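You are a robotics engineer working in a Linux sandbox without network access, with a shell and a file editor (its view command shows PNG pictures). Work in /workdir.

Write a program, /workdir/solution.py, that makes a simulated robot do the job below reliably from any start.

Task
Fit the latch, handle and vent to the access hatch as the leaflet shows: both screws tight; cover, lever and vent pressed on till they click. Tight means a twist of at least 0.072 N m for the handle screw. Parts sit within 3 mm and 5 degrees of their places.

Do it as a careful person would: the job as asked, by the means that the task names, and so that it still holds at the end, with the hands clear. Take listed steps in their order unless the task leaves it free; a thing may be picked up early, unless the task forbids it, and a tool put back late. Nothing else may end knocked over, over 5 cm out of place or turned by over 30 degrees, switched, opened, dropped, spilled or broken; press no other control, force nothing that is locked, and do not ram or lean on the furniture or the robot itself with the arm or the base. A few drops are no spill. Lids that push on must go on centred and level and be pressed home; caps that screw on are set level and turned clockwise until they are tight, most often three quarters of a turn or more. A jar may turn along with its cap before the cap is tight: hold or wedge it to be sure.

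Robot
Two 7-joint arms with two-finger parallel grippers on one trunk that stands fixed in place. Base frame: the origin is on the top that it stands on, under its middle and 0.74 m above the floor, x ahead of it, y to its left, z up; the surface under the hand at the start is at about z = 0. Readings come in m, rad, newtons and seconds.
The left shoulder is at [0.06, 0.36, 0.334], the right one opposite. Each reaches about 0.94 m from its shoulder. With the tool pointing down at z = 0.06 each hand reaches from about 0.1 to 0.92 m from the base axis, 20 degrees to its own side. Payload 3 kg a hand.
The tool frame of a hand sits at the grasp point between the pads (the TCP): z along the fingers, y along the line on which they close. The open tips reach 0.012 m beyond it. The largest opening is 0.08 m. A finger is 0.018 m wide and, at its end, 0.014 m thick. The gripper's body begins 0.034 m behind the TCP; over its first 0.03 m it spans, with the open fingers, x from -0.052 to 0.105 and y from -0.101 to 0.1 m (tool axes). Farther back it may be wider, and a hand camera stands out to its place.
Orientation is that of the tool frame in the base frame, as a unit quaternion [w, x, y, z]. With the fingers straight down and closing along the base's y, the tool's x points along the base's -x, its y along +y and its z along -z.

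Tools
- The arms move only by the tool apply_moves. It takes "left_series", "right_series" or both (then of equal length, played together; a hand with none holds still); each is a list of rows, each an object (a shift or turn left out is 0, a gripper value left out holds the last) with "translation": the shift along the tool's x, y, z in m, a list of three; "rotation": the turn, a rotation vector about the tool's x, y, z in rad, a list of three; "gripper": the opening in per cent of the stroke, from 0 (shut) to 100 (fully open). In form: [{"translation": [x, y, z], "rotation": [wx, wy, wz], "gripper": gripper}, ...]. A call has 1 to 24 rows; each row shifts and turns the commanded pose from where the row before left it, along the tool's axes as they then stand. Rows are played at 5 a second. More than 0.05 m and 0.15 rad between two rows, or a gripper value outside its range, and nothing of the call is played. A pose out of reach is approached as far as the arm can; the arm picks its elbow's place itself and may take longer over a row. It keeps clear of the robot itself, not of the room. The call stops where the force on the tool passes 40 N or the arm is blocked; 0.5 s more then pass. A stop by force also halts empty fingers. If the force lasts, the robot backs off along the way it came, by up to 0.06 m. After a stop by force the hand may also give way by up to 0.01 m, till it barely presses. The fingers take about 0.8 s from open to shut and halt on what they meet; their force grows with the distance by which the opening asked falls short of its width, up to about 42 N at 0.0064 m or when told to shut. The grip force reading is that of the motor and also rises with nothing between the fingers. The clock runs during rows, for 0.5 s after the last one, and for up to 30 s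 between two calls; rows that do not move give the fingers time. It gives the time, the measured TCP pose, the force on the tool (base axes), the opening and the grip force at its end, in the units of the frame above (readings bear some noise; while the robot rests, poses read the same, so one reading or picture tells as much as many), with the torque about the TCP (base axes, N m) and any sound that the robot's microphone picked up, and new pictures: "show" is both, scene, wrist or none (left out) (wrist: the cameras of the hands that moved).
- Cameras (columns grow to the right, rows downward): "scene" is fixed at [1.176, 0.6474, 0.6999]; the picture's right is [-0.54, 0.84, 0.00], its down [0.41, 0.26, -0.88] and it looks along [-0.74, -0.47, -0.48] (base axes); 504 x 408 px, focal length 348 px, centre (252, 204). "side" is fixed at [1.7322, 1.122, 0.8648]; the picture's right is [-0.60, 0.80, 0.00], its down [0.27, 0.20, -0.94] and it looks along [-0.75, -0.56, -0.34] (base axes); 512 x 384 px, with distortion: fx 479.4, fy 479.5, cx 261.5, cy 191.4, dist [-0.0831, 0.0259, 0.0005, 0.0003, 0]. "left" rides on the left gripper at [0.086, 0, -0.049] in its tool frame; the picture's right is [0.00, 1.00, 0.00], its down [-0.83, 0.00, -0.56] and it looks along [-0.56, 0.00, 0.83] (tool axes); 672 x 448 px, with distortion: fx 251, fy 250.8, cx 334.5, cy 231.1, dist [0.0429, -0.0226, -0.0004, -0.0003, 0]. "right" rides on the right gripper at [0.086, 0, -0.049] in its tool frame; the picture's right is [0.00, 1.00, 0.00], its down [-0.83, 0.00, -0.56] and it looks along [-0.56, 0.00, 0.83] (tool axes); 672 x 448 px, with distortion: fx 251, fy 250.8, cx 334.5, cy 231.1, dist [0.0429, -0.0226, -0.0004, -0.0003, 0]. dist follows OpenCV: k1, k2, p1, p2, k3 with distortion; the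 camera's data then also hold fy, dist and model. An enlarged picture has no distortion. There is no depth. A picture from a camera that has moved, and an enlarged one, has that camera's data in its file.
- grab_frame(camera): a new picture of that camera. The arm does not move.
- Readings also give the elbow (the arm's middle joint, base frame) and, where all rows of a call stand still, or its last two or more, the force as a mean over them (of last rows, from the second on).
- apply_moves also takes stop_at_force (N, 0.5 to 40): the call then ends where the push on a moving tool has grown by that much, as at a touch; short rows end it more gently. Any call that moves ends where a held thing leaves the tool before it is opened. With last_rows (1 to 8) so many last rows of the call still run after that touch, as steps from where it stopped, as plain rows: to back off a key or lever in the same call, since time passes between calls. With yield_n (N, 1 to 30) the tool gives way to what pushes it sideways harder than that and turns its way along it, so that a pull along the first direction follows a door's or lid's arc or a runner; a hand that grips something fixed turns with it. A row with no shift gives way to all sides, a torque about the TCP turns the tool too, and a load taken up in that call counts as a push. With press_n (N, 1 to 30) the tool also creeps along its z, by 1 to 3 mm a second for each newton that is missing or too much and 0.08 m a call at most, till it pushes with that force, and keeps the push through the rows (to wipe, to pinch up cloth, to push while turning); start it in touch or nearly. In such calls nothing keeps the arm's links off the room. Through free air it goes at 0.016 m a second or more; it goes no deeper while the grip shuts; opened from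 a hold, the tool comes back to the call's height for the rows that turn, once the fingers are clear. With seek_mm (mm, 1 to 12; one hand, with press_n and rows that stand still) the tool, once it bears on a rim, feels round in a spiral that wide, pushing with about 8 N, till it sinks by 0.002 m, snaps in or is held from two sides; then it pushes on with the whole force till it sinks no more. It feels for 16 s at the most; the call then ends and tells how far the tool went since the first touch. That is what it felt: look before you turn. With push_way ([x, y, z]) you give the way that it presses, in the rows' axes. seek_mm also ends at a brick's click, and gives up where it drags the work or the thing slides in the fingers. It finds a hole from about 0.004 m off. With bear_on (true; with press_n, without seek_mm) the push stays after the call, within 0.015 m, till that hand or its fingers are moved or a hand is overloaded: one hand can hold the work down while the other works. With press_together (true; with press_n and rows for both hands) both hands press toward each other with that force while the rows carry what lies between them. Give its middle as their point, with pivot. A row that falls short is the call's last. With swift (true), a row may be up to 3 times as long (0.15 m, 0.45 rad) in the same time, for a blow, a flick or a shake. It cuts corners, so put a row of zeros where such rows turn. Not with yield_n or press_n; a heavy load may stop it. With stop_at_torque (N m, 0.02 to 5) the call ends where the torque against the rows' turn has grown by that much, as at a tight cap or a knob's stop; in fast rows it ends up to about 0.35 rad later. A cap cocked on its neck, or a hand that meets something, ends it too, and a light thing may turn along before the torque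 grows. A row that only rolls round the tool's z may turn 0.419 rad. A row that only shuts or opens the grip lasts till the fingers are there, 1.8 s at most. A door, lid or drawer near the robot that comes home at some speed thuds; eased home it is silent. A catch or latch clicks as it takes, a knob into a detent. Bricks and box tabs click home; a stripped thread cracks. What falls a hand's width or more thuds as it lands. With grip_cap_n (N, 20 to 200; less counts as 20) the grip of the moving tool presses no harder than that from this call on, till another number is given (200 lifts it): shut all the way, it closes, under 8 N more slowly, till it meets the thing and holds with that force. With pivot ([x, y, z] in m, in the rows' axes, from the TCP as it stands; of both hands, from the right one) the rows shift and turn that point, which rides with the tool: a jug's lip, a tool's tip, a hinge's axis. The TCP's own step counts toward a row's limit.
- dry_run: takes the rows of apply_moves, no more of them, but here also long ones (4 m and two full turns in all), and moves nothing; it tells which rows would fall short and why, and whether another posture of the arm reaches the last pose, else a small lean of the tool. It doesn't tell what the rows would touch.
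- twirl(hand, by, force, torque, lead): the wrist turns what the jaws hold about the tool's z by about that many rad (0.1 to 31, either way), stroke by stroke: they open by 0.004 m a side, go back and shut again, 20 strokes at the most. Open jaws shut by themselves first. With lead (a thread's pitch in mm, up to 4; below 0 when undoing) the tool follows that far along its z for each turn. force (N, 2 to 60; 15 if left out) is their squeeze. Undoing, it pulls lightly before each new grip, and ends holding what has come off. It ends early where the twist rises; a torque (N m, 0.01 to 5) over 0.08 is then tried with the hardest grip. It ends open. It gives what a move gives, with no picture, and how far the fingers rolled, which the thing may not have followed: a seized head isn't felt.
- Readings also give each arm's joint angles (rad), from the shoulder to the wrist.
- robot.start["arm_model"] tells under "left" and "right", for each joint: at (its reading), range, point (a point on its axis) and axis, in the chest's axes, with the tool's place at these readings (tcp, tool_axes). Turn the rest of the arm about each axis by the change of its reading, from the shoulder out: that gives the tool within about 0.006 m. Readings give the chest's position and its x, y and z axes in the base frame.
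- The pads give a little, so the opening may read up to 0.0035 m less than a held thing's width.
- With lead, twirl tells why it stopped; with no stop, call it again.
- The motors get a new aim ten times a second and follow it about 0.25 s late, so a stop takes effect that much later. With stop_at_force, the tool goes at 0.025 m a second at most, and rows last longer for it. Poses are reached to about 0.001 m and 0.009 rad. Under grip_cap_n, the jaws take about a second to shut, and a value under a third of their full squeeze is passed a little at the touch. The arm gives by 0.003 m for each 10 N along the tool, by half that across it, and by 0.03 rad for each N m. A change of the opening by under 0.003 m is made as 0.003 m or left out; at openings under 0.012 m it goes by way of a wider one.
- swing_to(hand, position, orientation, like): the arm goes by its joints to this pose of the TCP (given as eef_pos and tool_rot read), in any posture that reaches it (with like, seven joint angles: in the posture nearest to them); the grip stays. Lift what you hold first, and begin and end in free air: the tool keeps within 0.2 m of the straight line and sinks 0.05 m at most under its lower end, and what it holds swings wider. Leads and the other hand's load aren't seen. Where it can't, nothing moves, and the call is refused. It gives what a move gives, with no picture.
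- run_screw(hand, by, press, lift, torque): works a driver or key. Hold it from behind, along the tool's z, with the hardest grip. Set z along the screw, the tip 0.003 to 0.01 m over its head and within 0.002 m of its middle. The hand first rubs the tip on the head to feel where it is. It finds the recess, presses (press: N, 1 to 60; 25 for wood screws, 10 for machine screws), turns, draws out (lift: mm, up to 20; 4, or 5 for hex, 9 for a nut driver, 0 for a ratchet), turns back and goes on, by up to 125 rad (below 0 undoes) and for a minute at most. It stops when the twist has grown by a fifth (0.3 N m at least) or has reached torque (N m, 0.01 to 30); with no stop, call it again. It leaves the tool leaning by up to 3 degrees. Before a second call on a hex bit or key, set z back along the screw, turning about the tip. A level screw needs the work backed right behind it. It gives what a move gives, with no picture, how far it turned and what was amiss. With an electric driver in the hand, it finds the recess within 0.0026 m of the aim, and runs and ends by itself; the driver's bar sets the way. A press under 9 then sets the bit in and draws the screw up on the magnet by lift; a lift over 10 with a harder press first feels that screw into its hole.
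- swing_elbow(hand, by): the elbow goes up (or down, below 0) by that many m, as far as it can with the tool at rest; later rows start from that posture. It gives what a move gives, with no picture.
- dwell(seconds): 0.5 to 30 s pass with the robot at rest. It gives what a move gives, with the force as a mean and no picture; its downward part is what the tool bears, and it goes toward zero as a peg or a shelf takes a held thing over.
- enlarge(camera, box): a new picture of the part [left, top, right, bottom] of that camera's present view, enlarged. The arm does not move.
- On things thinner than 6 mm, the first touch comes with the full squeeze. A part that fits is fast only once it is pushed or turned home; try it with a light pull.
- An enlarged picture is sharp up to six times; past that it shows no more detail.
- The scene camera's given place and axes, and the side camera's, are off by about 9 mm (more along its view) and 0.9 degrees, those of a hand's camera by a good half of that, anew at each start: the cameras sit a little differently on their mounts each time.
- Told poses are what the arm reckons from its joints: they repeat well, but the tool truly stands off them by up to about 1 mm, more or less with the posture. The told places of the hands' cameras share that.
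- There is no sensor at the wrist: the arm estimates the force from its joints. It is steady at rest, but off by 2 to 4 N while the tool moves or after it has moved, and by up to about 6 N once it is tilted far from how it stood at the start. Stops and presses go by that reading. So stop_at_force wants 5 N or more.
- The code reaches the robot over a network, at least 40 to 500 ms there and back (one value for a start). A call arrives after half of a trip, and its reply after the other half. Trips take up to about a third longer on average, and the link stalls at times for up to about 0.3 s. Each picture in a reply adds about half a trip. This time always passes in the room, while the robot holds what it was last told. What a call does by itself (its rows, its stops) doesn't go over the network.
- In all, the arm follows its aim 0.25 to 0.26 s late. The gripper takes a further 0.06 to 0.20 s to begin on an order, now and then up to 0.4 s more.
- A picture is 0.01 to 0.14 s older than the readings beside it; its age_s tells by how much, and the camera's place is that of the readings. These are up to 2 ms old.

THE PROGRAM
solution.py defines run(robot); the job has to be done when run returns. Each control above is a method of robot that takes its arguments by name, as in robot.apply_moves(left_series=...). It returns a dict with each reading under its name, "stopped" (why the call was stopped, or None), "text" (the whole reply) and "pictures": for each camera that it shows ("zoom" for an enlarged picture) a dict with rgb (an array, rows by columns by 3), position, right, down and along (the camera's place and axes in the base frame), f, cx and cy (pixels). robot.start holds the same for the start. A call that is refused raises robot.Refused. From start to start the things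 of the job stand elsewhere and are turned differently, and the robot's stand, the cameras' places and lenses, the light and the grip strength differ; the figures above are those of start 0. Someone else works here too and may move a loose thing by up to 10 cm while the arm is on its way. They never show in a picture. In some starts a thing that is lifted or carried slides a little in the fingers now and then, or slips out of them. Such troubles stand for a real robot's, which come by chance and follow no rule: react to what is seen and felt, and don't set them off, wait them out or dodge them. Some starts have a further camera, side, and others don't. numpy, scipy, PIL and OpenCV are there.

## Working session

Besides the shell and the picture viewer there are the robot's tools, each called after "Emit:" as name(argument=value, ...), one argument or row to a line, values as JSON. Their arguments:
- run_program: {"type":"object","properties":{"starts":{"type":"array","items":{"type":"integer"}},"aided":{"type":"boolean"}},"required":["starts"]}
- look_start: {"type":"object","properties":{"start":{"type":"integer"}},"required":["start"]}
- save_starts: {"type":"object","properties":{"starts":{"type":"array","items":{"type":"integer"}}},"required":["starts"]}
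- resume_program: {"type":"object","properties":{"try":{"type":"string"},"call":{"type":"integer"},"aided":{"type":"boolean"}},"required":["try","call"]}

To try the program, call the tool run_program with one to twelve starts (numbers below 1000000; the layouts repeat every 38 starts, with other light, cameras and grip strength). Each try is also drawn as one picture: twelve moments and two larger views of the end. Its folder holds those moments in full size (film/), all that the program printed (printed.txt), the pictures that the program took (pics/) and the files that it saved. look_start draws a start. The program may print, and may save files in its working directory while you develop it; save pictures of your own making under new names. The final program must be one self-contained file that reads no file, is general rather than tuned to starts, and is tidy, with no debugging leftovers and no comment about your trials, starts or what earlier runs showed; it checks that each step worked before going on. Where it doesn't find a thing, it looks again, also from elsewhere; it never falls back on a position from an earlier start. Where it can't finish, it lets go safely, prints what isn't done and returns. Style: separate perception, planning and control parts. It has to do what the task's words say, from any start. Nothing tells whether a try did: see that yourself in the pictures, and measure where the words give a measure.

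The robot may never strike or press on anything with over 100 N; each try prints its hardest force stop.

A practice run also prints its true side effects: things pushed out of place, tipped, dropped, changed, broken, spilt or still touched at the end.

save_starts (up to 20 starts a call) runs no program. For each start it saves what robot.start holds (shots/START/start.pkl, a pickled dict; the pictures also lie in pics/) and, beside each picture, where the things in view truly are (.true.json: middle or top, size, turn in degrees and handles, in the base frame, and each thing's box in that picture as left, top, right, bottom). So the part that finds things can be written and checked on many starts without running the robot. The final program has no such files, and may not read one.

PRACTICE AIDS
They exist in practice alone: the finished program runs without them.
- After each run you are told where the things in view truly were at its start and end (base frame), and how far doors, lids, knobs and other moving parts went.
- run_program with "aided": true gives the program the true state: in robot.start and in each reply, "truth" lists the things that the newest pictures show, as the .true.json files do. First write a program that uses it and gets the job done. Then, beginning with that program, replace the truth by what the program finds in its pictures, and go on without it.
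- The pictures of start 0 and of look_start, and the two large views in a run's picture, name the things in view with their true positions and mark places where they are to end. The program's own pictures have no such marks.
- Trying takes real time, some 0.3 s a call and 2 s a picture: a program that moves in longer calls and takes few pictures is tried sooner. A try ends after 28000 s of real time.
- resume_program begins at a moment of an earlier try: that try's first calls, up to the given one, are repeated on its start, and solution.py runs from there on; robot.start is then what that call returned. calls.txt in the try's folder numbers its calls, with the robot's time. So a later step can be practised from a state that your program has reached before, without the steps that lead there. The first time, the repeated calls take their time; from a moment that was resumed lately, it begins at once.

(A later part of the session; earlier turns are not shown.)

Emit:
run_program(
  starts=[64,65,66,67,68,69,70,71,72,73,74,75],
  aided=true,
)

```text
start 64: the program ran to its end; ended at 66 s after 41 calls; force stops 0; side effects: none; picture: runs/023_start64/film.png
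truly, at the start (base frame, m): access hatch middle [0.549, 0.111, 0.029], turned -179.0 degrees; tubular latch middle [0.474, 0.32, 0.009], turned -146.0 degrees; square spindle middle [0.261, 0.212, 0.04], turned 180.0 degrees; spring cassette middle [0.816, 0.333, 0.005], turned -106.0 degrees; inner rose plate middle [0.736, 0.166, 0.005], turned 89.0 degrees; handle screw middle [0.577, 0.299, 0.003], turned 67.0 degrees; handle screw middle [0.375, 0.125, 0.003], turned 91.0 degrees; rose cover middle [0.653, 0.276, 0.008], turned 172.0 degrees; lever handle middle [0.283, 0.252, 0.012], turned -95.0 degrees; round vent middle [0.779, 0.261, 0.011], turned -169.0 degrees; access hatch leaflet middle [0.528, -0.114, 0.203], turned 180.0 degrees; electric cross screwdriver middle [0.293, 0.091, 0.159], turned 180.0 degrees; way bar (green end pushed in: it drives in; red: o middle [0.293, 0.096, 0.108], slid to 0.005 (shut -0.005, open 0.005); electric cross screwdriver shaft middle [0.293, 0.09, 0.055], turned to -0.0 degrees (shut 0.0, open 360.0); heating manifold leaflet middle [0.522, -0.331, 0.203], turned 0.0 degrees
truly, at the end (base frame, m): access hatch middle [0.549, 0.111, 0.029], turned -179.0 degrees; tubular latch middle [0.474, 0.32, 0.009], turned -146.0 degrees; square spindle middle [0.261, 0.212, 0.04], turned 180.0 degrees; spring cassette middle [0.816, 0.333, 0.005], turned -106.0 degrees; inner rose plate middle [0.736, 0.166, 0.005], turned 89.0 degrees; rose cover middle [0.653, 0.276, 0.008], turned 172.0 degrees; lever handle middle [0.283, 0.252, 0.012], turned -95.0 degrees; round vent middle [0.779, 0.261, 0.011], turned -169.0 degrees; electric cross screwdriver middle [0.293, 0.091, 0.159], turned 180.0 degrees; heating manifold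 leaflet middle [0.522, -0.331, 0.203], turned 0.0 degrees
truly, parts that move: way bar (green end pushed in: it drives in; red: o slides from -5 (shut) to 5 (open) mm: 5 at the start, 5 to 5 on the way, 5 at the end; electric cross screwdriver shaft turns from 0 (shut) to 360 (open) degrees: -0 at the start, -0 to -0 on the way, -0 at the end
{'left': 8, 'right': 5}
mount (array([-4.39,  0.73,  3.44]), array([-0.36,  0.2 , -0.15])) 0.8681729058898009
lever there is no free way for the arm
lever there is no free way for the arm
lever there is no free way for the arm
screws 2

start 65: the program ran to its end; ended at 73 s after 46 calls; force stops 0; side effects: none; picture: runs/023_start65/film.png
truly, at the start (base frame, m): access hatch middle [0.549, 0.124, 0.029], turned 180.0 degrees; tubular latch middle [0.595, 0.292, 0.009], turned 137.0 degrees; square spindle middle [0.261, 0.212, 0.04], turned 180.0 degrees; spring cassette middle [0.833, 0.213, 0.005], turned -80.0 degrees; inner rose plate middle [0.783, 0.024, 0.005], turned -171.0 degrees; handle screw middle [0.427, 0.275, 0.003], turned -165.0 degrees; rose cover middle [0.744, 0.185, 0.008], turned -51.0 degrees; lever handle middle [0.346, 0.233, 0.015], turned 0.0 degrees; round vent middle [0.771, 0.294, 0.011], turned -84.0 degrees; access hatch leaflet middle [0.519, -0.114, 0.203], turned 179.0 degrees; heating manifold leaflet middle [0.522, -0.331, 0.203], turned 0.0 degrees; electric cross screwdriver middle [0.293, 0.091, 0.159], turned 180.0 degrees
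truly, at the end (base frame, m): access hatch middle [0.549, 0.124, 0.029], turned 180.0 degrees; tubular latch middle [0.595, 0.292, 0.009], turned 137.0 degrees; square spindle middle [0.261, 0.212, 0.04], turned 180.0 degrees; spring cassette middle [0.833, 0.213, 0.005], turned -80.0 degrees; inner rose plate middle [0.783, 0.024, 0.005], turned -171.0 degrees; handle screw middle [0.427, 0.275, 0.003], turned -165.0 degrees; handle screw middle [0.23, 0.267, 0.003], turned 173.0 degrees; rose cover middle [0.744, 0.185, 0.008], turned -51.0 degrees; lever handle middle [0.346, 0.233, 0.015], turned 0.0 degrees; round vent middle [0.771, 0.294, 0.011], turned -84.0 degrees; electric cross screwdriver middle [0.293, 0.091, 0.159], turned 180.0 degrees; access hatch leaflet middle [0.519, -0.114, 0.203], turned 179.0 degrees; heating manifold leaflet middle [0.522, -0.331, 0.203], turned 0.0 degrees
truly, parts that move: way bar (green end pushed in: it drives in; red: o slides from -5 (shut) to 5 (open) mm: 5 at the start, 5 to 5 on the way, 5 at the end; electric cross screwdriver shaft turns from 0 (shut) to 360 (open) degrees: -0 at the start, -0 to -0 on the way, -0 at the end
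{'left': 8, 'right': 5}
mount (array([ 5.97, -0.83, -0.71]), array([-0.62, -0.02,  0.1 ])) 0.9269141884292399
screws 2

start 66: the program ran to its end; ended at 58 s after 46 calls; force stops 0; side effects: none; picture: runs/023_start66/film.png
truly, at the start (base frame, m): access hatch middle [0.553, 0.118, 0.029], turned 177.0 degrees; tubular latch middle [0.562, 0.275, 0.009], turned -90.0 degrees; square spindle middle [0.261, 0.212, 0.04], turned 180.0 degrees; spring cassette middle [0.448, 0.257, 0.005], turned 103.0 degrees; inner rose plate middle [0.773, 0.132, 0.005], turned 25.0 degrees; handle screw middle [0.436, 0.302, 0.003], turned 174.0 degrees; handle screw middle [0.381, 0.088, 0.003], turned -68.0 degrees; rose cover middle [0.654, 0.281, 0.008], turned 174.0 degrees; lever handle middle [0.211, 0.295, 0.011], turned 135.0 degrees; round vent middle [0.772, 0.296, 0.011], turned 11.0 degrees; access hatch leaflet middle [0.528, -0.114, 0.203], turned 180.0 degrees; electric cross screwdriver middle [0.293, 0.091, 0.159], turned 180.0 degrees; heating manifold leaflet middle [0.522, -0.331, 0.203], turned 0.0 degrees; trim sleeve middle [0.93, 0.07, 0.021], turned 180.0 degrees; flow knob middle [0.93, 0.16, 0.013], turned 180.0 degrees
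truly, at the end (base frame, m): access hatch middle [0.553, 0.118, 0.029], turned 177.0 degrees; tubular latch middle [0.562, 0.275, 0.009], turned -90.0 degrees; square spindle middle [0.261, 0.212, 0.04], turned 180.0 degrees; spring cassette middle [0.448, 0.257, 0.005], turned 103.0 degrees; inner rose plate middle [0.773, 0.132, 0.005], turned 25.0 degrees; rose cover middle [0.654, 0.281, 0.008], turned 174.0 degrees; lever handle middle [0.211, 0.295, 0.011], turned 135.0 degrees; round vent middle [0.772, 0.296, 0.011], turned 11.0 degrees; electric cross screwdriver middle [0.293, 0.091, 0.159], turned 180.0 degrees; access hatch leaflet middle [0.528, -0.114, 0.203], turned 180.0 degrees; heating manifold leaflet middle [0.522, -0.331, 0.203], turned 0.0 degrees
truly, parts that move: way bar (green end pushed in: it drives in; red: o slides from -5 (shut) to 5 (open) mm: 5 at the start, 5 to 5 on the way, 5 at the end; electric cross screwdriver shaft turns from 0 (shut) to 360 (open) degrees: -0 at the start, -0 to -0 on the way, -0 at the end
{'left': 8, 'right': 5}
mount (array([ 2.15, -0.01, -4.36]), array([-0.59,  0.26,  0.32])) 0.8932125218501628
screws 2

start 67: the program ran to its end; ended at 75 s after 47 calls; force stops 0; side effects: none; picture: runs/023_start67/film.png
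truly, at the start (base frame, m): access hatch middle [0.528, 0.11, 0.029], turned -180.0 degrees; tubular latch middle [0.472, 0.315, 0.009], turned 103.0 degrees; square spindle middle [0.261, 0.212, 0.04], turned 180.0 degrees; spring cassette middle [0.698, 0.283, 0.005], turned -22.0 degrees; inner rose plate middle [0.703, 0.212, 0.005], turned 118.0 degrees; handle screw middle [0.638, 0.339, 0.003], turned 64.0 degrees; handle screw middle [0.45, 0.228, 0.003], turned 3.0 degrees; rose cover middle [0.769, 0.299, 0.008], turned -81.0 degrees; lever handle middle [0.345, 0.321, 0.001], turned 161.0 degrees; round vent middle [0.809, 0.113, 0.011], turned 73.0 degrees; access hatch leaflet middle [0.528, -0.114, 0.203], turned 180.0 degrees; electric cross screwdriver middle [0.293, 0.091, 0.159], turned 180.0 degrees; heating manifold leaflet middle [0.522, -0.331, 0.203], turned 0.0 degrees; way bar (green end pushed in: it drives in; red: o middle [0.293, 0.096, 0.108], slid to 0.005 (shut -0.005, open 0.005); electric cross screwdriver shaft middle [0.293, 0.09, 0.055], turned to -0.0 degrees (shut 0.0, open 360.0)
truly, at the end (base frame, m): access hatch middle [0.528, 0.11, 0.029], turned -180.0 degrees; tubular latch middle [0.472, 0.315, 0.009], turned 103.0 degrees; square spindle middle [0.261, 0.212, 0.04], turned 180.0 degrees; spring cassette middle [0.698, 0.283, 0.005], turned -22.0 degrees; inner rose plate middle [0.703, 0.212, 0.005], turned 118.0 degrees; handle screw middle [0.638, 0.339, 0.003], turned 64.0 degrees; handle screw middle [0.45, 0.228, 0.003], turned 3.0 degrees; rose cover middle [0.769, 0.299, 0.008], turned -81.0 degrees; lever handle middle [0.345, 0.321, 0.001], turned 161.0 degrees; round vent middle [0.809, 0.113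, 0.011], turned 73.0 degrees; electric cross screwdriver middle [0.293, 0.091, 0.159], turned 180.0 degrees; heating manifold leaflet middle [0.522, -0.331, 0.203], turned 0.0 degrees
truly, parts that move: way bar (green end pushed in: it drives in; red: o slides from -5 (shut) to 5 (open) mm: 5 at the start, 5 to 5 on the way, 5 at the end; electric cross screwdriver shaft turns from 0 (shut) to 360 (open) degrees: -0 at the start, -0 to -0 on the way, -0 at the end
{'left': 8, 'right': 5}
mount (array([  0.4,   2.1, -10. ]), array([ 0.07, -0.55,  0.19])) 0.8967774542370125
screws 2

start 68: the program ran to its end; ended at 86 s after 45 calls; force stops 0; side effects: none; picture: runs/023_start68/film.png
truly, at the start (base frame, m): access hatch middle [0.508, 0.081, 0.029], turned 176.0 degrees; tubular latch middle [0.538, 0.291, 0.009], turned 12.0 degrees; square spindle middle [0.261, 0.212, 0.04], turned 180.0 degrees; spring cassette middle [0.808, 0.17, 0.005], turned -13.0 degrees; inner rose plate middle [0.753, 0.065, 0.005], turned 39.0 degrees; handle screw middle [0.446, 0.289, 0.003], turned 176.0 degrees; rose cover middle [0.724, 0.2, 0.008], turned -66.0 degrees; lever handle middle [0.319, 0.293, 0.021], turned 149.0 degrees; round vent middle [0.755, 0.308, 0.011], turned -44.0 degrees; access hatch leaflet middle [0.528, -0.117, 0.203], turned 179.0 degrees; electric cross screwdriver middle [0.293, 0.091, 0.159], turned 180.0 degrees; heating manifold leaflet middle [0.522, -0.331, 0.203], turned 0.0 degrees
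truly, at the end (base frame, m): access hatch middle [0.508, 0.081, 0.029], turned 176.0 degrees; tubular latch middle [0.538, 0.291, 0.009], turned 12.0 degrees; square spindle middle [0.261, 0.212, 0.04], turned 180.0 degrees; spring cassette middle [0.808, 0.17, 0.005], turned -13.0 degrees; inner rose plate middle [0.753, 0.065, 0.005], turned 39.0 degrees; handle screw middle [0.446, 0.289, 0.003], turned 176.0 degrees; handle screw middle [0.242, 0.331, 0.003], turned 16.0 degrees; rose cover middle [0.724, 0.2, 0.008], turned -66.0 degrees; lever handle middle [0.319, 0.293, 0.021], turned 149.0 degrees; round vent middle [0.755, 0.308, 0.011], turned -44.0 degrees; electric cross screwdriver middle [0.293, 0.091, 0.159], turned 180.0 degrees; heating manifold leaflet middle [0.522, -0.331, 0.203], turned 0.0 degrees; access hatch leaflet middle [0.528, -0.117, 0.203], turned 179.0 degrees
truly, parts that move: way bar (green end pushed in: it drives in; red: o slides from -5 (shut) to 5 (open) mm: 5 at the start, 5 to 5 on the way, 5 at the end; electric cross screwdriver shaft turns from 0 (shut) to 360 (open) degrees: -0 at the start, -0 to -0 on the way, -0 at the end
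{'left': 8, 'right': 5}
mount (array([ 0.4 , -4.23, -0.32]), array([-0.34, -0.52, -0.2 ])) 0.8944907915680318
screws 2

start 69: the program ran to its end; ended at 65 s after 47 calls; force stops 0; side effects: none; picture: runs/023_start69/film.png
truly, at the start (base frame, m): access hatch middle [0.528, 0.11, 0.029], turned 180.0 degrees; tubular latch middle [0.507, 0.278, 0.009], turned 24.0 degrees; square spindle middle [0.261, 0.212, 0.04], turned 180.0 degrees; spring cassette middle [0.652, 0.258, 0.005], turned -139.0 degrees; inner rose plate middle [0.824, 0.147, 0.005], turned 86.0 degrees; handle screw middle [0.393, 0.253, 0.003], turned 165.0 degrees; handle screw middle [0.574, 0.32, 0.003], turned 26.0 degrees; rose cover middle [0.716, 0.124, 0.008], turned -51.0 degrees; lever handle middle [0.271, 0.146, 0.01], turned 11.0 degrees; round vent middle [0.726, 0.25, 0.011], turned -124.0 degrees; access hatch leaflet middle [0.528, -0.114, 0.203], turned 180.0 degrees; heating manifold leaflet middle [0.522, -0.331, 0.203], turned 0.0 degrees; electric cross screwdriver middle [0.293, 0.091, 0.159], turned 180.0 degrees; way bar (green end pushed in: it drives in; red: o middle [0.293, 0.096, 0.108], slid to 0.005 (shut -0.005, open 0.005)
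truly, at the end (base frame, m): access hatch middle [0.528, 0.11, 0.029], turned 180.0 degrees; tubular latch middle [0.507, 0.278, 0.009], turned 24.0 degrees; square spindle middle [0.261, 0.212, 0.04], turned 180.0 degrees; spring cassette middle [0.652, 0.258, 0.005], turned -139.0 degrees; inner rose plate middle [0.824, 0.147, 0.005], turned 86.0 degrees; rose cover middle [0.716, 0.124, 0.008], turned -51.0 degrees; lever handle middle [0.271, 0.146, 0.01], turned 11.0 degrees; round vent middle [0.726, 0.25, 0.011], turned -124.0 degrees; electric cross screwdriver middle [0.293, 0.091, 0.159], turned 180.0 degrees; way bar (green end pushed in: it drives in; red: o middle [0.293, 0.096, 0.108], slid to 0.005 (shut -0.005, open 0.005); electric cross screwdriver shaft middle [0.293, 0.09, 0.055], turned to -0.0 degrees (shut 0.0, open 360.0); access hatch leaflet middle [0.528, -0.114, 0.203], turned 180.0 degrees; heating manifold leaflet middle [0.522, -0.331, 0.203], turned 0.0 degrees
truly, parts that move: way bar (green end pushed in: it drives in; red: o slides from -5 (shut) to 5 (open) mm: 5 at the start, 5 to 5 on the way, 5 at the end; electric cross screwdriver shaft turns from 0 (shut) to 360 (open) degrees: -0 at the start, -0 to -0 on the way, -0 at the end
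{'left': 8, 'right': 5}
mount (array([-3.43,  4.33, -0.76]), array([-0.69, -0.09, -0.28])) 0.8664173501454316
screws 2

start 70: the program ran to its end; ended at 82 s after 45 calls; force stops 0; side effects: none; picture: runs/023_start70/film.png
truly, at the start (base frame, m): access hatch middle [0.528, 0.11, 0.029], turned 180.0 degrees; tubular latch middle [0.51, 0.281, 0.009], turned -161.0 degrees; square spindle middle [0.261, 0.212, 0.04], turned 180.0 degrees; spring cassette middle [0.797, 0.213, 0.005], turned 176.0 degrees; inner rose plate middle [0.738, 0.089, 0.005], turned -111.0 degrees; handle screw middle [0.391, 0.341, 0.003], turned 81.0 degrees; rose cover middle [0.625, 0.272, 0.008], turned -162.0 degrees; lever handle middle [0.375, 0.271, 0.016], turned -18.0 degrees; round vent middle [0.722, 0.26, 0.011], turned 16.0 degrees; access hatch leaflet middle [0.527, -0.115, 0.203], turned 179.0 degrees; electric cross screwdriver middle [0.293, 0.091, 0.159], turned 180.0 degrees; electric cross screwdriver shaft middle [0.293, 0.09, 0.055], turned to -0.0 degrees (shut 0.0, open 360.0); heating manifold leaflet middle [0.522, -0.331, 0.203], turned 0.0 degrees
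truly, at the end (base frame, m): access hatch middle [0.528, 0.11, 0.029], turned 180.0 degrees; tubular latch middle [0.51, 0.281, 0.009], turned -161.0 degrees; square spindle middle [0.261, 0.212, 0.04], turned 180.0 degrees; spring cassette middle [0.797, 0.213, 0.005], turned 176.0 degrees; inner rose plate middle [0.738, 0.089, 0.005], turned -111.0 degrees; handle screw middle [0.391, 0.341, 0.003], turned 81.0 degrees; rose cover middle [0.625, 0.272, 0.008], turned -162.0 degrees; lever handle middle [0.375, 0.271, 0.016], turned -18.0 degrees; round vent middle [0.722, 0.26, 0.011], turned 16.0 degrees; electric cross screwdriver middle [0.293, 0.091, 0.159], turned 180.0 degrees; access hatch leaflet middle [0.527, -0.115, 0.203], turned 179.0 degrees; heating manifold leaflet middle [0.522, -0.331, 0.203], turned 0.0 degrees
truly, parts that move: electric cross screwdriver shaft turns from 0 (shut) to 360 (open) degrees: -0 at the start, -0 to -0 on the way, -0 at the end; way bar (green end pushed in: it drives in; red: o slides from -5 (shut) to 5 (open) mm: 5 at the start, 5 to 5 on the way, 5 at the end
{'left': 8, 'right': 5}
mount (array([0.24, 2.79, 5.33]), array([ 0.21, -0.23, -0.03])) 0.9348796240744158
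screws 2

start 71: the program ran to its end; ended at 55 s after 53 calls; force stops 0; side effects: none; picture: runs/023_start71/film.png
truly, at the start (base frame, m): access hatch middle [0.545, 0.113, 0.029], turned 179.0 degrees; tubular latch middle [0.536, 0.274, 0.009], turned -92.0 degrees; square spindle middle [0.261, 0.212, 0.04], turned 180.0 degrees; spring cassette middle [0.546, 0.336, 0.005], turned -23.0 degrees; inner rose plate middle [0.765, 0.09, 0.005], turned 28.0 degrees; handle screw middle [0.622, 0.247, 0.003], turned -81.0 degrees; handle screw middle [0.433, 0.273, 0.003], turned -161.0 degrees; rose cover middle [0.798, 0.243, 0.008], turned -85.0 degrees; lever handle middle [0.219, 0.186, 0.01], turned 132.0 degrees; round vent middle [0.699, 0.278, 0.011], turned 62.0 degrees; access hatch leaflet middle [0.528, -0.114, 0.203], turned 180.0 degrees; electric cross screwdriver middle [0.293, 0.091, 0.159], turned 180.0 degrees; way bar (green end pushed in: it drives in; red: o middle [0.293, 0.096, 0.108], slid to 0.005 (shut -0.005, open 0.005); electric cross screwdriver shaft middle [0.293, 0.09, 0.055], turned to -0.0 degrees (shut 0.0, open 360.0); heating manifold leaflet middle [0.522, -0.331, 0.203], turned 0.0 degrees
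truly, at the end (base frame, m): access hatch middle [0.545, 0.113, 0.029], turned 179.0 degrees; tubular latch middle [0.536, 0.274, 0.009], turned -92.0 degrees; square spindle middle [0.261, 0.212, 0.04], turned 180.0 degrees; spring cassette middle [0.546, 0.336, 0.005], turned -23.0 degrees; inner rose plate middle [0.765, 0.09, 0.005], turned 28.0 degrees; rose cover middle [0.798, 0.243, 0.008], turned -85.0 degrees; lever handle middle [0.219, 0.186, 0.01], turned 132.0 degrees; round vent middle [0.699, 0.278, 0.011], turned 62.0 degrees; electric cross screwdriver middle [0.293, 0.091, 0.159], turned 180.0 degrees; heating manifold leaflet middle [0.522, -0.331, 0.203], turned 0.0 degrees
truly, parts that move: way bar (green end pushed in: it drives in; red: o slides from -5 (shut) to 5 (open) mm: 5 at the start, 5 to 5 on the way, 5 at the end; electric cross screwdriver shaft turns from 0 (shut) to 360 (open) degrees: -0 at the start, -0 to -0 on the way, -0 at the end
'', 'position': [0.199, 0.235, 0.116], 'orientation': [0.0, 0.556, 0.831, 0.0], 'like': [2.059, -0.208, -1.126, 2.889, 2.628, -0.39, -2.898]} from [1.899, -0.236, -1.004, 2.916, 2.255, -0.314, -2.562] [0.255, 0.229, 0.1162] it found no way there; nothing moved
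REFUSED swing_to {'hand': '', 'position': [0.199, 0.235, 0.116], 'orientation': [0.0, 0.556, 0.831, 0.0], 'like': [2.059, -0.208, -1.126, 2.889, 2.628, -0.39, -2.898]} from [2.021, -0.243, -1.082, 2.915, 2.377, -0.365, -2.644] [0.2274, 0.2335, 0.1146] it found no way there; nothing moved
lever a swing was refused (it found no way there; nothing moved)
REFUSED swing_to {'hand': '', 'position': [0.199, 0.235, 0.116], 'orientation': [0.0, 0.556, 0.831, 0.0], 'like': [2.059, -0.208, -1.126, 2.889, 2.628, -0.39, -2.898]} from [2.021, -0.243, -1.082, 2.915, 2.377, -0.365, -2.644] [0.2274, 0.2335, 0.1146] it found no way there; nothing moved
REFUSED swing_to {'hand': '', 'position': [0.213, 0.235, 0.115], 'orientation': [0.019, 0.553, 0.833, 0.004], 'like': [2.04, -0.226, -1.104, 2.902, 2.503, -0.377, -2.771]} from [2.021, -0.243, -1.082, 2.915, 2.377, -0.365, -2.644] [0.2274, 0.2335, 0.1146] it found no way there; nothing moved
REFUSED swing_to {'hand': '', 'position': [0.22, 0.235, 0.115], 'orientation': [0.029, 0.552, 0.833, 0.004], 'like': [2.03, -0.234, -1.093, 2.908, 2.44, -0.371, -2.707]} from [2.021, -0.243, -1.082, 2.915, 2.377, -0.365, -2.644] [0.2274, 0.2335, 0.1146] it found no way there; nothing moved
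lever a swing was refused (it found no way there; nothing moved)
REFUSED swing_to {'hand': '', 'position': [0.199, 0.235, 0.116], 'orientation': [0.0, 0.556, 0.831, 0.0], 'like': [2.059, -0.208, -1.126, 2.889, 2.628, -0.39, -2.898]} from [2.021, -0.243, -1.082, 2.915, 2.377, -0.365, -2.644] [0.2274, 0.2335, 0.1146] it found no way there; nothing moved
REFUSED swing_to {'hand': '', 'position': [0.213, 0.235, 0.115], 'orientation': [0.019, 0.553, 0.833, 0.004], 'like': [2.04, -0.226, -1.104, 2.902, 2.503, -0.377, -2.771]} from [2.021, -0.243, -1.082, 2.915, 2.377, -0.365, -2.644] [0.2274, 0.2335, 0.1146] it found no way there; nothing moved
REFUSED swing_to {'hand': '', 'position': [0.22, 0.235, 0.115], 'orientation': [0.029, 0.552, 0.833, 0.004], 'like': [2.03, -0.234, -1.093, 2.908, 2.44, -0.371, -2.707]} from [2.021, -0.243, -1.082, 2.915, 2.377, -0.365, -2.644] [0.2274, 0.2335, 0.1146] it found no way there; nothing moved
lever a swing was refused (it found no way there; nothing moved)
screws 2

start 72: the program ran to its end; ended at 67 s after 47 calls; force stops 0; side effects: none; picture: runs/023_start72/film.png
truly, at the start (base frame, m): access hatch middle [0.544, 0.105, 0.029], turned 180.0 degrees; tubular latch middle [0.566, 0.263, 0.009], turned 106.0 degrees; square spindle middle [0.261, 0.212, 0.04], turned 180.0 degrees; spring cassette middle [0.772, 0.138, 0.005], turned 17.0 degrees; inner rose plate middle [0.763, 0.068, 0.005], turned -81.0 degrees; handle screw middle [0.492, 0.272, 0.003], turned 2.0 degrees; handle screw middle [0.45, 0.286, 0.003], turned -158.0 degrees; rose cover middle [0.67, 0.298, 0.008], turned 175.0 degrees; lever handle middle [0.2, 0.27, 0.01], turned -161.0 degrees; round vent middle [0.764, 0.303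, 0.011], turned -34.0 degrees; access hatch leaflet middle [0.528, -0.114, 0.203], turned 180.0 degrees; electric cross screwdriver middle [0.293, 0.091, 0.159], turned 180.0 degrees; way bar (green end pushed in: it drives in; red: o middle [0.293, 0.096, 0.108], slid to 0.005 (shut -0.005, open 0.005); electric cross screwdriver shaft middle [0.293, 0.09, 0.055], turned to -0.0 degrees (shut 0.0, open 360.0); heating manifold leaflet middle [0.522, -0.331, 0.203], turned 0.0 degrees
truly, at the end (base frame, m): access hatch middle [0.544, 0.105, 0.029], turned 180.0 degrees; tubular latch middle [0.566, 0.263, 0.009], turned 106.0 degrees; square spindle middle [0.261, 0.212, 0.04], turned 180.0 degrees; spring cassette middle [0.772, 0.138, 0.005], turned 17.0 degrees; inner rose plate middle [0.763, 0.068, 0.005], turned -81.0 degrees; rose cover middle [0.67, 0.298, 0.008], turned 175.0 degrees; lever handle middle [0.2, 0.27, 0.01], turned -161.0 degrees; round vent middle [0.764, 0.303, 0.011], turned -34.0 degrees; electric cross screwdriver middle [0.293, 0.091, 0.159], turned 180.0 degrees; heating manifold leaflet middle [0.522, -0.331, 0.203], turned 0.0 degrees
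truly, parts that move: way bar (green end pushed in: it drives in; red: o slides from -5 (shut) to 5 (open) mm: 5 at the start, 5 to 5 on the way, 5 at the end; electric cross screwdriver shaft turns from 0 (shut) to 360 (open) degrees: -0 at the start, -0 to -0 on the way, -0 at the end
{'left': 8, 'right': 5}
mount (array([ 0.7 , -0.53, -0.36]), array([ 0.06, -0.08,  0.36])) 0.9134152872474417
screws 2

start 73: the program ran to its end; ended at 79 s after 44 calls; force stops 0; side effects: none; picture: runs/023_start73/film.png
truly, at the start (base frame, m): access hatch middle [0.517, 0.102, 0.029], turned -178.0 degrees; tubular latch middle [0.722, 0.203, 0.009], turned -24.0 degrees; square spindle middle [0.261, 0.212, 0.04], turned 180.0 degrees; spring cassette middle [0.795, 0.299, 0.005], turned -94.0 degrees; inner rose plate middle [0.836, 0.204, 0.005], turned 55.0 degrees; handle screw middle [0.598, 0.256, 0.003], turned 102.0 degrees; handle screw middle [0.393, 0.235, 0.003], turned 120.0 degrees; rose cover middle [0.669, 0.316, 0.008], turned 2.0 degrees; lever handle middle [0.296, 0.303, 0.01], turned 4.0 degrees; round vent middle [0.707, 0.043, 0.011], turned -60.0 degrees; access hatch leaflet middle [0.528, -0.114, 0.203], turned 180.0 degrees; electric cross screwdriver middle [0.293, 0.091, 0.159], turned 180.0 degrees; way bar (green end pushed in: it drives in; red: o middle [0.293, 0.096, 0.108], slid to 0.005 (shut -0.005, open 0.005); electric cross screwdriver shaft middle [0.293, 0.09, 0.055], turned to -0.0 degrees (shut 0.0, open 360.0); heating manifold leaflet middle [0.522, -0.331, 0.203], turned 0.0 degrees
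truly, at the end (base frame, m): access hatch middle [0.517, 0.102, 0.029], turned -178.0 degrees; tubular latch middle [0.722, 0.203, 0.009], turned -24.0 degrees; square spindle middle [0.261, 0.212, 0.04], turned 180.0 degrees; spring cassette middle [0.795, 0.299, 0.005], turned -94.0 degrees; inner rose plate middle [0.836, 0.204, 0.005], turned 55.0 degrees; handle screw middle [0.393, 0.235, 0.003], turned 120.0 degrees; rose cover middle [0.669, 0.316, 0.008], turned 2.0 degrees; lever handle middle [0.296, 0.303, 0.01], turned 4.0 degrees; round vent middle [0.707, 0.043, 0.011], turned -60.0 degrees; electric cross screwdriver middle [0.293, 0.091, 0.159], turned 180.0 degrees; heating manifold leaflet middle [0.522, -0.331, 0.203], turned 0.0 degrees
truly, parts that move: way bar (green end pushed in: it drives in; red: o slides from -5 (shut) to 5 (open) mm: 5 at the start, 5 to 5 on the way, 5 at the end; electric cross screwdriver shaft turns from 0 (shut) to 360 (open) degrees: -0 at the start, -0 to -0 on the way, -0 at the end
{'left': 8, 'right': 5}
mount (array([-0.12, -1.63, -9.8 ]), array([ 0.09,  0.65, -0.81])) 0.8869054792719575
screws 2

start 74: the program ran to its end; ended at 69 s after 46 calls; force stops 0; side effects: none; picture: runs/023_start74/film.png
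truly, at the start (base frame, m): access hatch middle [0.593, 0.116, 0.029], turned 178.0 degrees; tubular latch middle [0.602, 0.332, 0.009], turned -90.0 degrees; square spindle middle [0.311, 0.212, 0.04], turned 180.0 degrees; spring cassette middle [0.753, 0.202, 0.005], turned -177.0 degrees; inner rose plate middle [0.796, 0.124, 0.005], turned -82.0 degrees; handle screw middle [0.404, 0.146, 0.003], turned 161.0 degrees; handle screw middle [0.686, 0.278, 0.003], turned 105.0 degrees; rose cover middle [0.759, 0.297, 0.008], turned -128.0 degrees; lever handle middle [0.384, 0.293, 0.034], turned -90.0 degrees; round vent middle [0.858, 0.279, 0.011], turned -28.0 degrees; access hatch leaflet middle [0.578, -0.114, 0.203], turned 180.0 degrees; electric cross screwdriver middle [0.343, 0.091, 0.159], turned 180.0 degrees; way bar (green end pushed in: it drives in; red: o middle [0.343, 0.096, 0.108], slid to 0.005 (shut -0.005, open 0.005); electric cross screwdriver shaft middle [0.343, 0.09, 0.055], turned to -0.0 degrees (shut 0.0, open 360.0); heating manifold leaflet middle [0.572, -0.331, 0.203], turned 0.0 degrees
truly, at the end (base frame, m): access hatch middle [0.593, 0.116, 0.029], turned 178.0 degrees; tubular latch middle [0.602, 0.332, 0.009], turned -90.0 degrees; square spindle middle [0.311, 0.212, 0.04], turned 180.0 degrees; spring cassette middle [0.753, 0.202, 0.005], turned -177.0 degrees; inner rose plate middle [0.796, 0.124, 0.005], turned -82.0 degrees; handle screw middle [0.404, 0.146, 0.003], turned 161.0 degrees; rose cover middle [0.759, 0.297, 0.008], turned -128.0 degrees; lever handle middle [0.384, 0.293, 0.034], turned -90.0 degrees; round vent middle [0.858, 0.279, 0.011], turned -28.0 degrees; electric cross screwdriver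 middle [0.343, 0.091, 0.159], turned 180.0 degrees
truly, parts that move: way bar (green end pushed in: it drives in; red: o slides from -5 (shut) to 5 (open) mm: 5 at the start, 5 to 5 on the way, 5 at the end; electric cross screwdriver shaft turns from 0 (shut) to 360 (open) degrees: -0 at the start, -0 to -0 on the way, -0 at the end
{'left': 7, 'right': 5}
mount (array([ 1.11,  0.38, -4.86]), array([-0.31,  0.35, -0.34])) 0.878269621399284
screws 2

start 75: the program ran to its end; ended at 95 s after 49 calls; force stops 0; side effects: none; picture: runs/023_start75/film.png
truly, at the start (base frame, m): access hatch middle [0.528, 0.16, 0.029], turned 180.0 degrees; tubular latch middle [0.562, 0.325, 0.009], turned -90.0 degrees; square spindle middle [0.261, 0.262, 0.04], turned 180.0 degrees; spring cassette middle [0.715, 0.057, 0.005], turned 56.0 degrees; inner rose plate middle [0.753, 0.203, 0.005], turned 47.0 degrees; handle screw middle [0.631, 0.353, 0.003], turned 40.0 degrees; handle screw middle [0.447, 0.312, 0.003], turned 153.0 degrees; rose cover middle [0.693, 0.335, 0.008], turned -169.0 degrees; lever handle middle [0.349, 0.289, 0.016], turned -83.0 degrees; round vent middle [0.784, 0.318, 0.011], turned -30.0 degrees; access hatch leaflet middle [0.528, -0.064, 0.203], turned 180.0 degrees; heating manifold leaflet middle [0.522, -0.281, 0.203], turned 0.0 degrees; electric cross screwdriver middle [0.293, 0.141, 0.159], turned 180.0 degrees; way bar (green end pushed in: it drives in; red: o middle [0.293, 0.146, 0.108], slid to 0.005 (shut -0.005, open 0.005); electric cross screwdriver shaft middle [0.293, 0.14, 0.055], turned to -0.0 degrees (shut 0.0, open 360.0)
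truly, at the end (base frame, m): access hatch middle [0.528, 0.16, 0.029], turned 180.0 degrees; tubular latch middle [0.562, 0.325, 0.009], turned -90.0 degrees; square spindle middle [0.261, 0.262, 0.04], turned 180.0 degrees; spring cassette middle [0.715, 0.057, 0.005], turned 56.0 degrees; inner rose plate middle [0.753, 0.203, 0.005], turned 47.0 degrees; handle screw middle [0.447, 0.312, 0.003], turned 153.0 degrees; rose cover middle [0.693, 0.335, 0.008], turned -169.0 degrees; lever handle middle [0.349, 0.289, 0.016], turned -83.0 degrees; round vent middle [0.784, 0.318, 0.011], turned -30.0 degrees; electric cross screwdriver middle [0.293, 0.141, 0.159], turned 180.0 degrees; access hatch leaflet middle [0.528, -0.064, 0.203], turned 180.0 degrees
truly, parts that move: way bar (green end pushed in: it drives in; red: o slides from -5 (shut) to 5 (open) mm: 5 at the start, 5 to 5 on the way, 5 at the end; electric cross screwdriver shaft turns from 0 (shut) to 360 (open) degrees: -0 at the start, -0 to -0 on the way, -0 at the end
{'left': 8, 'right': 4}
mount (array([ 2.58, -2.41,  4.14]), array([-0.09, -0.17, -0.51])) 0.8657430325319576
screws 2
```

```bash
cd /workdir && wc -l src/*.py dev/*.py && cat src/a_geometry.py src/b_models.py
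```

```text
  115 src/a_geometry.py
   99 src/b_models.py
  148 src/b_parts.py
  237 src/c_perception.py
  108 src/d_kinematics.py
  237 src/e_planning.py
  167 src/f_choices.py
  107 src/g_control.py
   69 dev/base.py
   49 dev/collect.py
   17 dev/data.py
   90 dev/dims.py
   49 dev/exp.py
   29 dev/exp_a.py
   54 dev/h.py
   42 dev/lay.py
    5 dev/lib.py
   26 dev/rect.py
   17 dev/t1.py
    7 dev/t2.py
    9 dev/t3.py
   16 dev/t4.py
    7 dev/t5.py
    4 dev/t6.py
   15 dev/vis.py
   78 dev/x.py
 1801 total
"""Fits the latch, handle and vent to the access hatch, in the order of the leaflet.

The file has five parts: geometry, models, perception, planning and control, followed by the job.
Lengths are in metres, angles in radians, and poses are 4 x 4 matrices.
"""
import collections
import functools
import itertools
import math

import cv2
import numpy as np
from scipy import ndimage
from scipy.sparse import csgraph
from scipy.spatial.transform import Rotation

MM = 0.001
DEG = math.pi / 180
EX, EY, EZ = np.eye(3)


# ======================================================================================
# Geometry
# ======================================================================================

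def unit(v):
    v = np.asarray(v, float)
    return v / np.maximum(np.linalg.norm(v, axis=-1, keepdims=True), 1e-12)


def skew(v):
    return np.array([[0, -v[2], v[1]], [v[2], 0, -v[0]], [-v[1], v[0], 0]])


def rotations(axis, angles):
    """Rotation matrices about one axis, for an array of angles."""
    k = skew(axis)
    angles = np.asarray(angles, float)[..., None, None]
    return np.eye(3) + np.sin(angles) * k + (1 - np.cos(angles)) * (k @ k)


def rotation_of(vector):
    angle = float(np.linalg.norm(vector))
    return rotations(np.asarray(vector) / angle, angle) if angle > 1e-12 else np.eye(3)


def vector_of(rotation):
    return Rotation.from_matrix(rotation).as_rotvec()


def frame(position=(0, 0, 0), rotation=None):
    pose = np.eye(4)
    pose[:3, 3] = position
    if rotation is not None:
        pose[:3, :3] = rotation
    return pose


def shift(x=0.0, y=0.0, z=0.0):
    return frame((x, y, z))


def turn(axis, angle):
    return frame(rotation=rotations(axis, angle))


def flat(x, y, z, yaw):
    return frame((x, y, z), rotations(EZ, yaw))


def inverse(pose):
    return frame(-pose[:3, :3].T @ pose[:3, 3], pose[:3, :3].T)


def moved(pose, offset):
    """The pose shifted along the axes that it is given in."""
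    return frame(pose[:3, 3] + offset, pose[:3, :3])


def apply(pose, points):
    return np.asarray(points, float) @ pose[:3, :3].T + pose[:3, 3]


def place_of(pose):
    return pose[:3, 3].copy()


def yaw_of(pose):
    return math.atan2(pose[1, 0], pose[0, 0])


def wrap(angle):
    return (angle + math.pi) % (2 * math.pi) - math.pi


def angle_between(a, b):
    return math.acos(float(np.clip(unit(a) @ unit(b), -1, 1)))


def difference(a, b):
    """Distance and angle between two poses."""
    cosine = (np.trace(a[:3, :3].T @ b[:3, :3]) - 1) / 2
    return float(np.linalg.norm(a[:3, 3] - b[:3, 3])), math.acos(float(np.clip(cosine, -1, 1)))


def blend(a, b, share):
    step = vector_of(a[:3, :3].T @ b[:3, :3]) * share
    return frame(a[:3, 3] + (b[:3, 3] - a[:3, 3]) * share, a[:3, :3] @ rotation_of(step))


def axes_from(z, y):
    """The rotation whose z axis is z and whose y axis is as near to y as it can be."""
    z = unit(z)
    x = unit(np.cross(y, z))
    return np.column_stack([x, np.cross(z, x), z])


# ======================================================================================
# Models of the things (all sizes in this part are given in millimetres)
# ======================================================================================

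class Shape:
    """A thing's solids, for clearance and hiding, and points along its edges, for matching pictures.

    An edge point has a tangent, the normals of the two faces that meet there, the radius to which
    the edge is rounded, and the direction in which the picture is known to be darker (or zeros).
    """

    def __init__(self, spacing=2.0):
        self.spacing = spacing * MM
        self.solids = []
        self.edges = np.zeros((0, 16))
        self.owners = []

    def add_edges(self, points, tangents, first, second, radius=0.0, darker=(0, 0, 0)):
        columns = [np.broadcast_to(c, points.shape) for c in (points, tangents, first, second, darker)]
        self.edges = np.vstack([self.edges, np.column_stack(columns + [np.full(len(points), radius)])])
        self.owners += [len(self.solids) - 1] * len(points)

    def add_line(self, a, b, first, second, radius=0.0, darker=(0, 0, 0)):
        count = max(2, round(np.linalg.norm(b - a) / self.spacing))
        points = a + np.outer((np.arange(count) + 0.5) / count, b - a)
        self.add_edges(points, unit(b - a), first, second, radius, darker)

    def circle(self, pose, radius):
        count = max(12, round(2 * math.pi * radius / self.spacing))
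        outward = rotations(EZ, np.arange(count) * 2 * math.pi / count)[:, :, 0] @ pose[:3, :3].T
        return pose[:3, 3] + radius * outward, np.cross(pose[:3, 2], outward), outward

    def box(self, xs, ys, zs, radius=0.0, drawn=True, rotation=None):
        low, high = np.array([xs, ys, zs]).T * MM
        pose, half = frame((low + high) / 2, rotation), (high - low) / 2
        self.solids.append((False, pose, half))
        core = half - radius * MM
        for i, j, k in ((0, 1, 2), (1, 2, 0), (2, 0, 1)) if drawn else ():
            for first, second in itertools.product((pose[:3, j], -pose[:3, j]), (pose[:3, k], -pose[:3, k])):
                middle, along = pose[:3, 3] + first * core[j] + second * core[k], pose[:3, i] * core[i]
                self.add_line(middle - along, middle + along, first, second, radius * MM)
        return self

    def cylinder(self, diameter, zs, centre=(0, 0), radius=0.0, rims=(-1, 1), drawn=True):
        size, half = diameter * MM / 2, (zs[1] - zs[0]) * MM / 2
        pose = shift(centre[0] * MM, centre[1] * MM, (zs[0] + zs[1]) * MM / 2)
        self.solids.append((True, pose, np.array([size, size, half])))
        if drawn:
            along = EZ * (half - radius * MM)
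            for end in rims:
                points, tangents, outward = self.circle(moved(pose, end * along), size - radius * MM)
                self.add_edges(points, tangents, outward, end * EZ, radius * MM)
            for first, second in itertools.product((EX, -EX), (EY, -EY)):
                self.add_line(pose[:3, 3] - along, pose[:3, 3] + along, first, second, size)
        return self

    def ring(self, centre, diameter, up=1, dark=1):
        """A circle on a level face; dark is 1 where it is darker inside, -1 where outside."""
        points, tangents, outward = self.circle(frame(np.array(centre) * MM), diameter * MM / 2)
        self.add_edges(points, tangents, up * EZ, up * EZ, darker=-dark * outward)
        return self

    def square(self, centre, size, normal=EZ, dark=1):
        axes = axes_from(normal, EY if abs(normal[2]) else EZ)
        centre, (u, v) = np.array(centre) * MM, (axes[:, :2] * np.array(size) * MM / 2).T
        for out, along in ((u, v), (-u, v), (v, u), (-v, u)):
            self.add_line(centre + out - along, centre + out + along, normal, normal, darker=-dark * unit(out))
        return self

    def finish(self):
        """Drops the edges that lie inside or against another solid."""
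        points, _, first, second, _, radius = self.columns()
        surface = points + unit(first + second) * (radius[:, None] + 0.2 * MM)
        buried = np.zeros(len(points), bool)
        for index, (is_round, pose, half) in enumerate(self.solids):
            buried |= is_inside(is_round, half, apply(inverse(pose), surface)) & (np.array(self.owners) != index)
        self.edges = self.edges[~buried | np.all(first == second, 1)]
        return self

    def columns(self):
        e = self.edges
        return e[:, 0:3], e[:, 3:6], e[:, 6:9], e[:, 9:12], e[:, 12:15], e[:, 15]

    def placed(self, pose):
        return [(is_round, pose @ own, half) for is_round, own, half in self.solids]

    def corners(self):
        """Points that span the thing's convex hull."""
        signs = np.array(list(itertools.product((-1, 1), repeat=3)))
        rim = rotations(EZ, np.arange(16) * math.pi / 8)[:, :, 0]
        return np.vstack([apply(pose, (np.vstack([rim + EZ, rim - EZ]) if is_round else signs) * half)
                          for is_round, pose, half in self.solids])


def is_inside(is_round, half, points):
    inside = np.all(np.abs(points) <= half, -1)
    return inside & (np.hypot(points[..., 0], points[..., 1]) <= half[0]) if is_round else inside
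```

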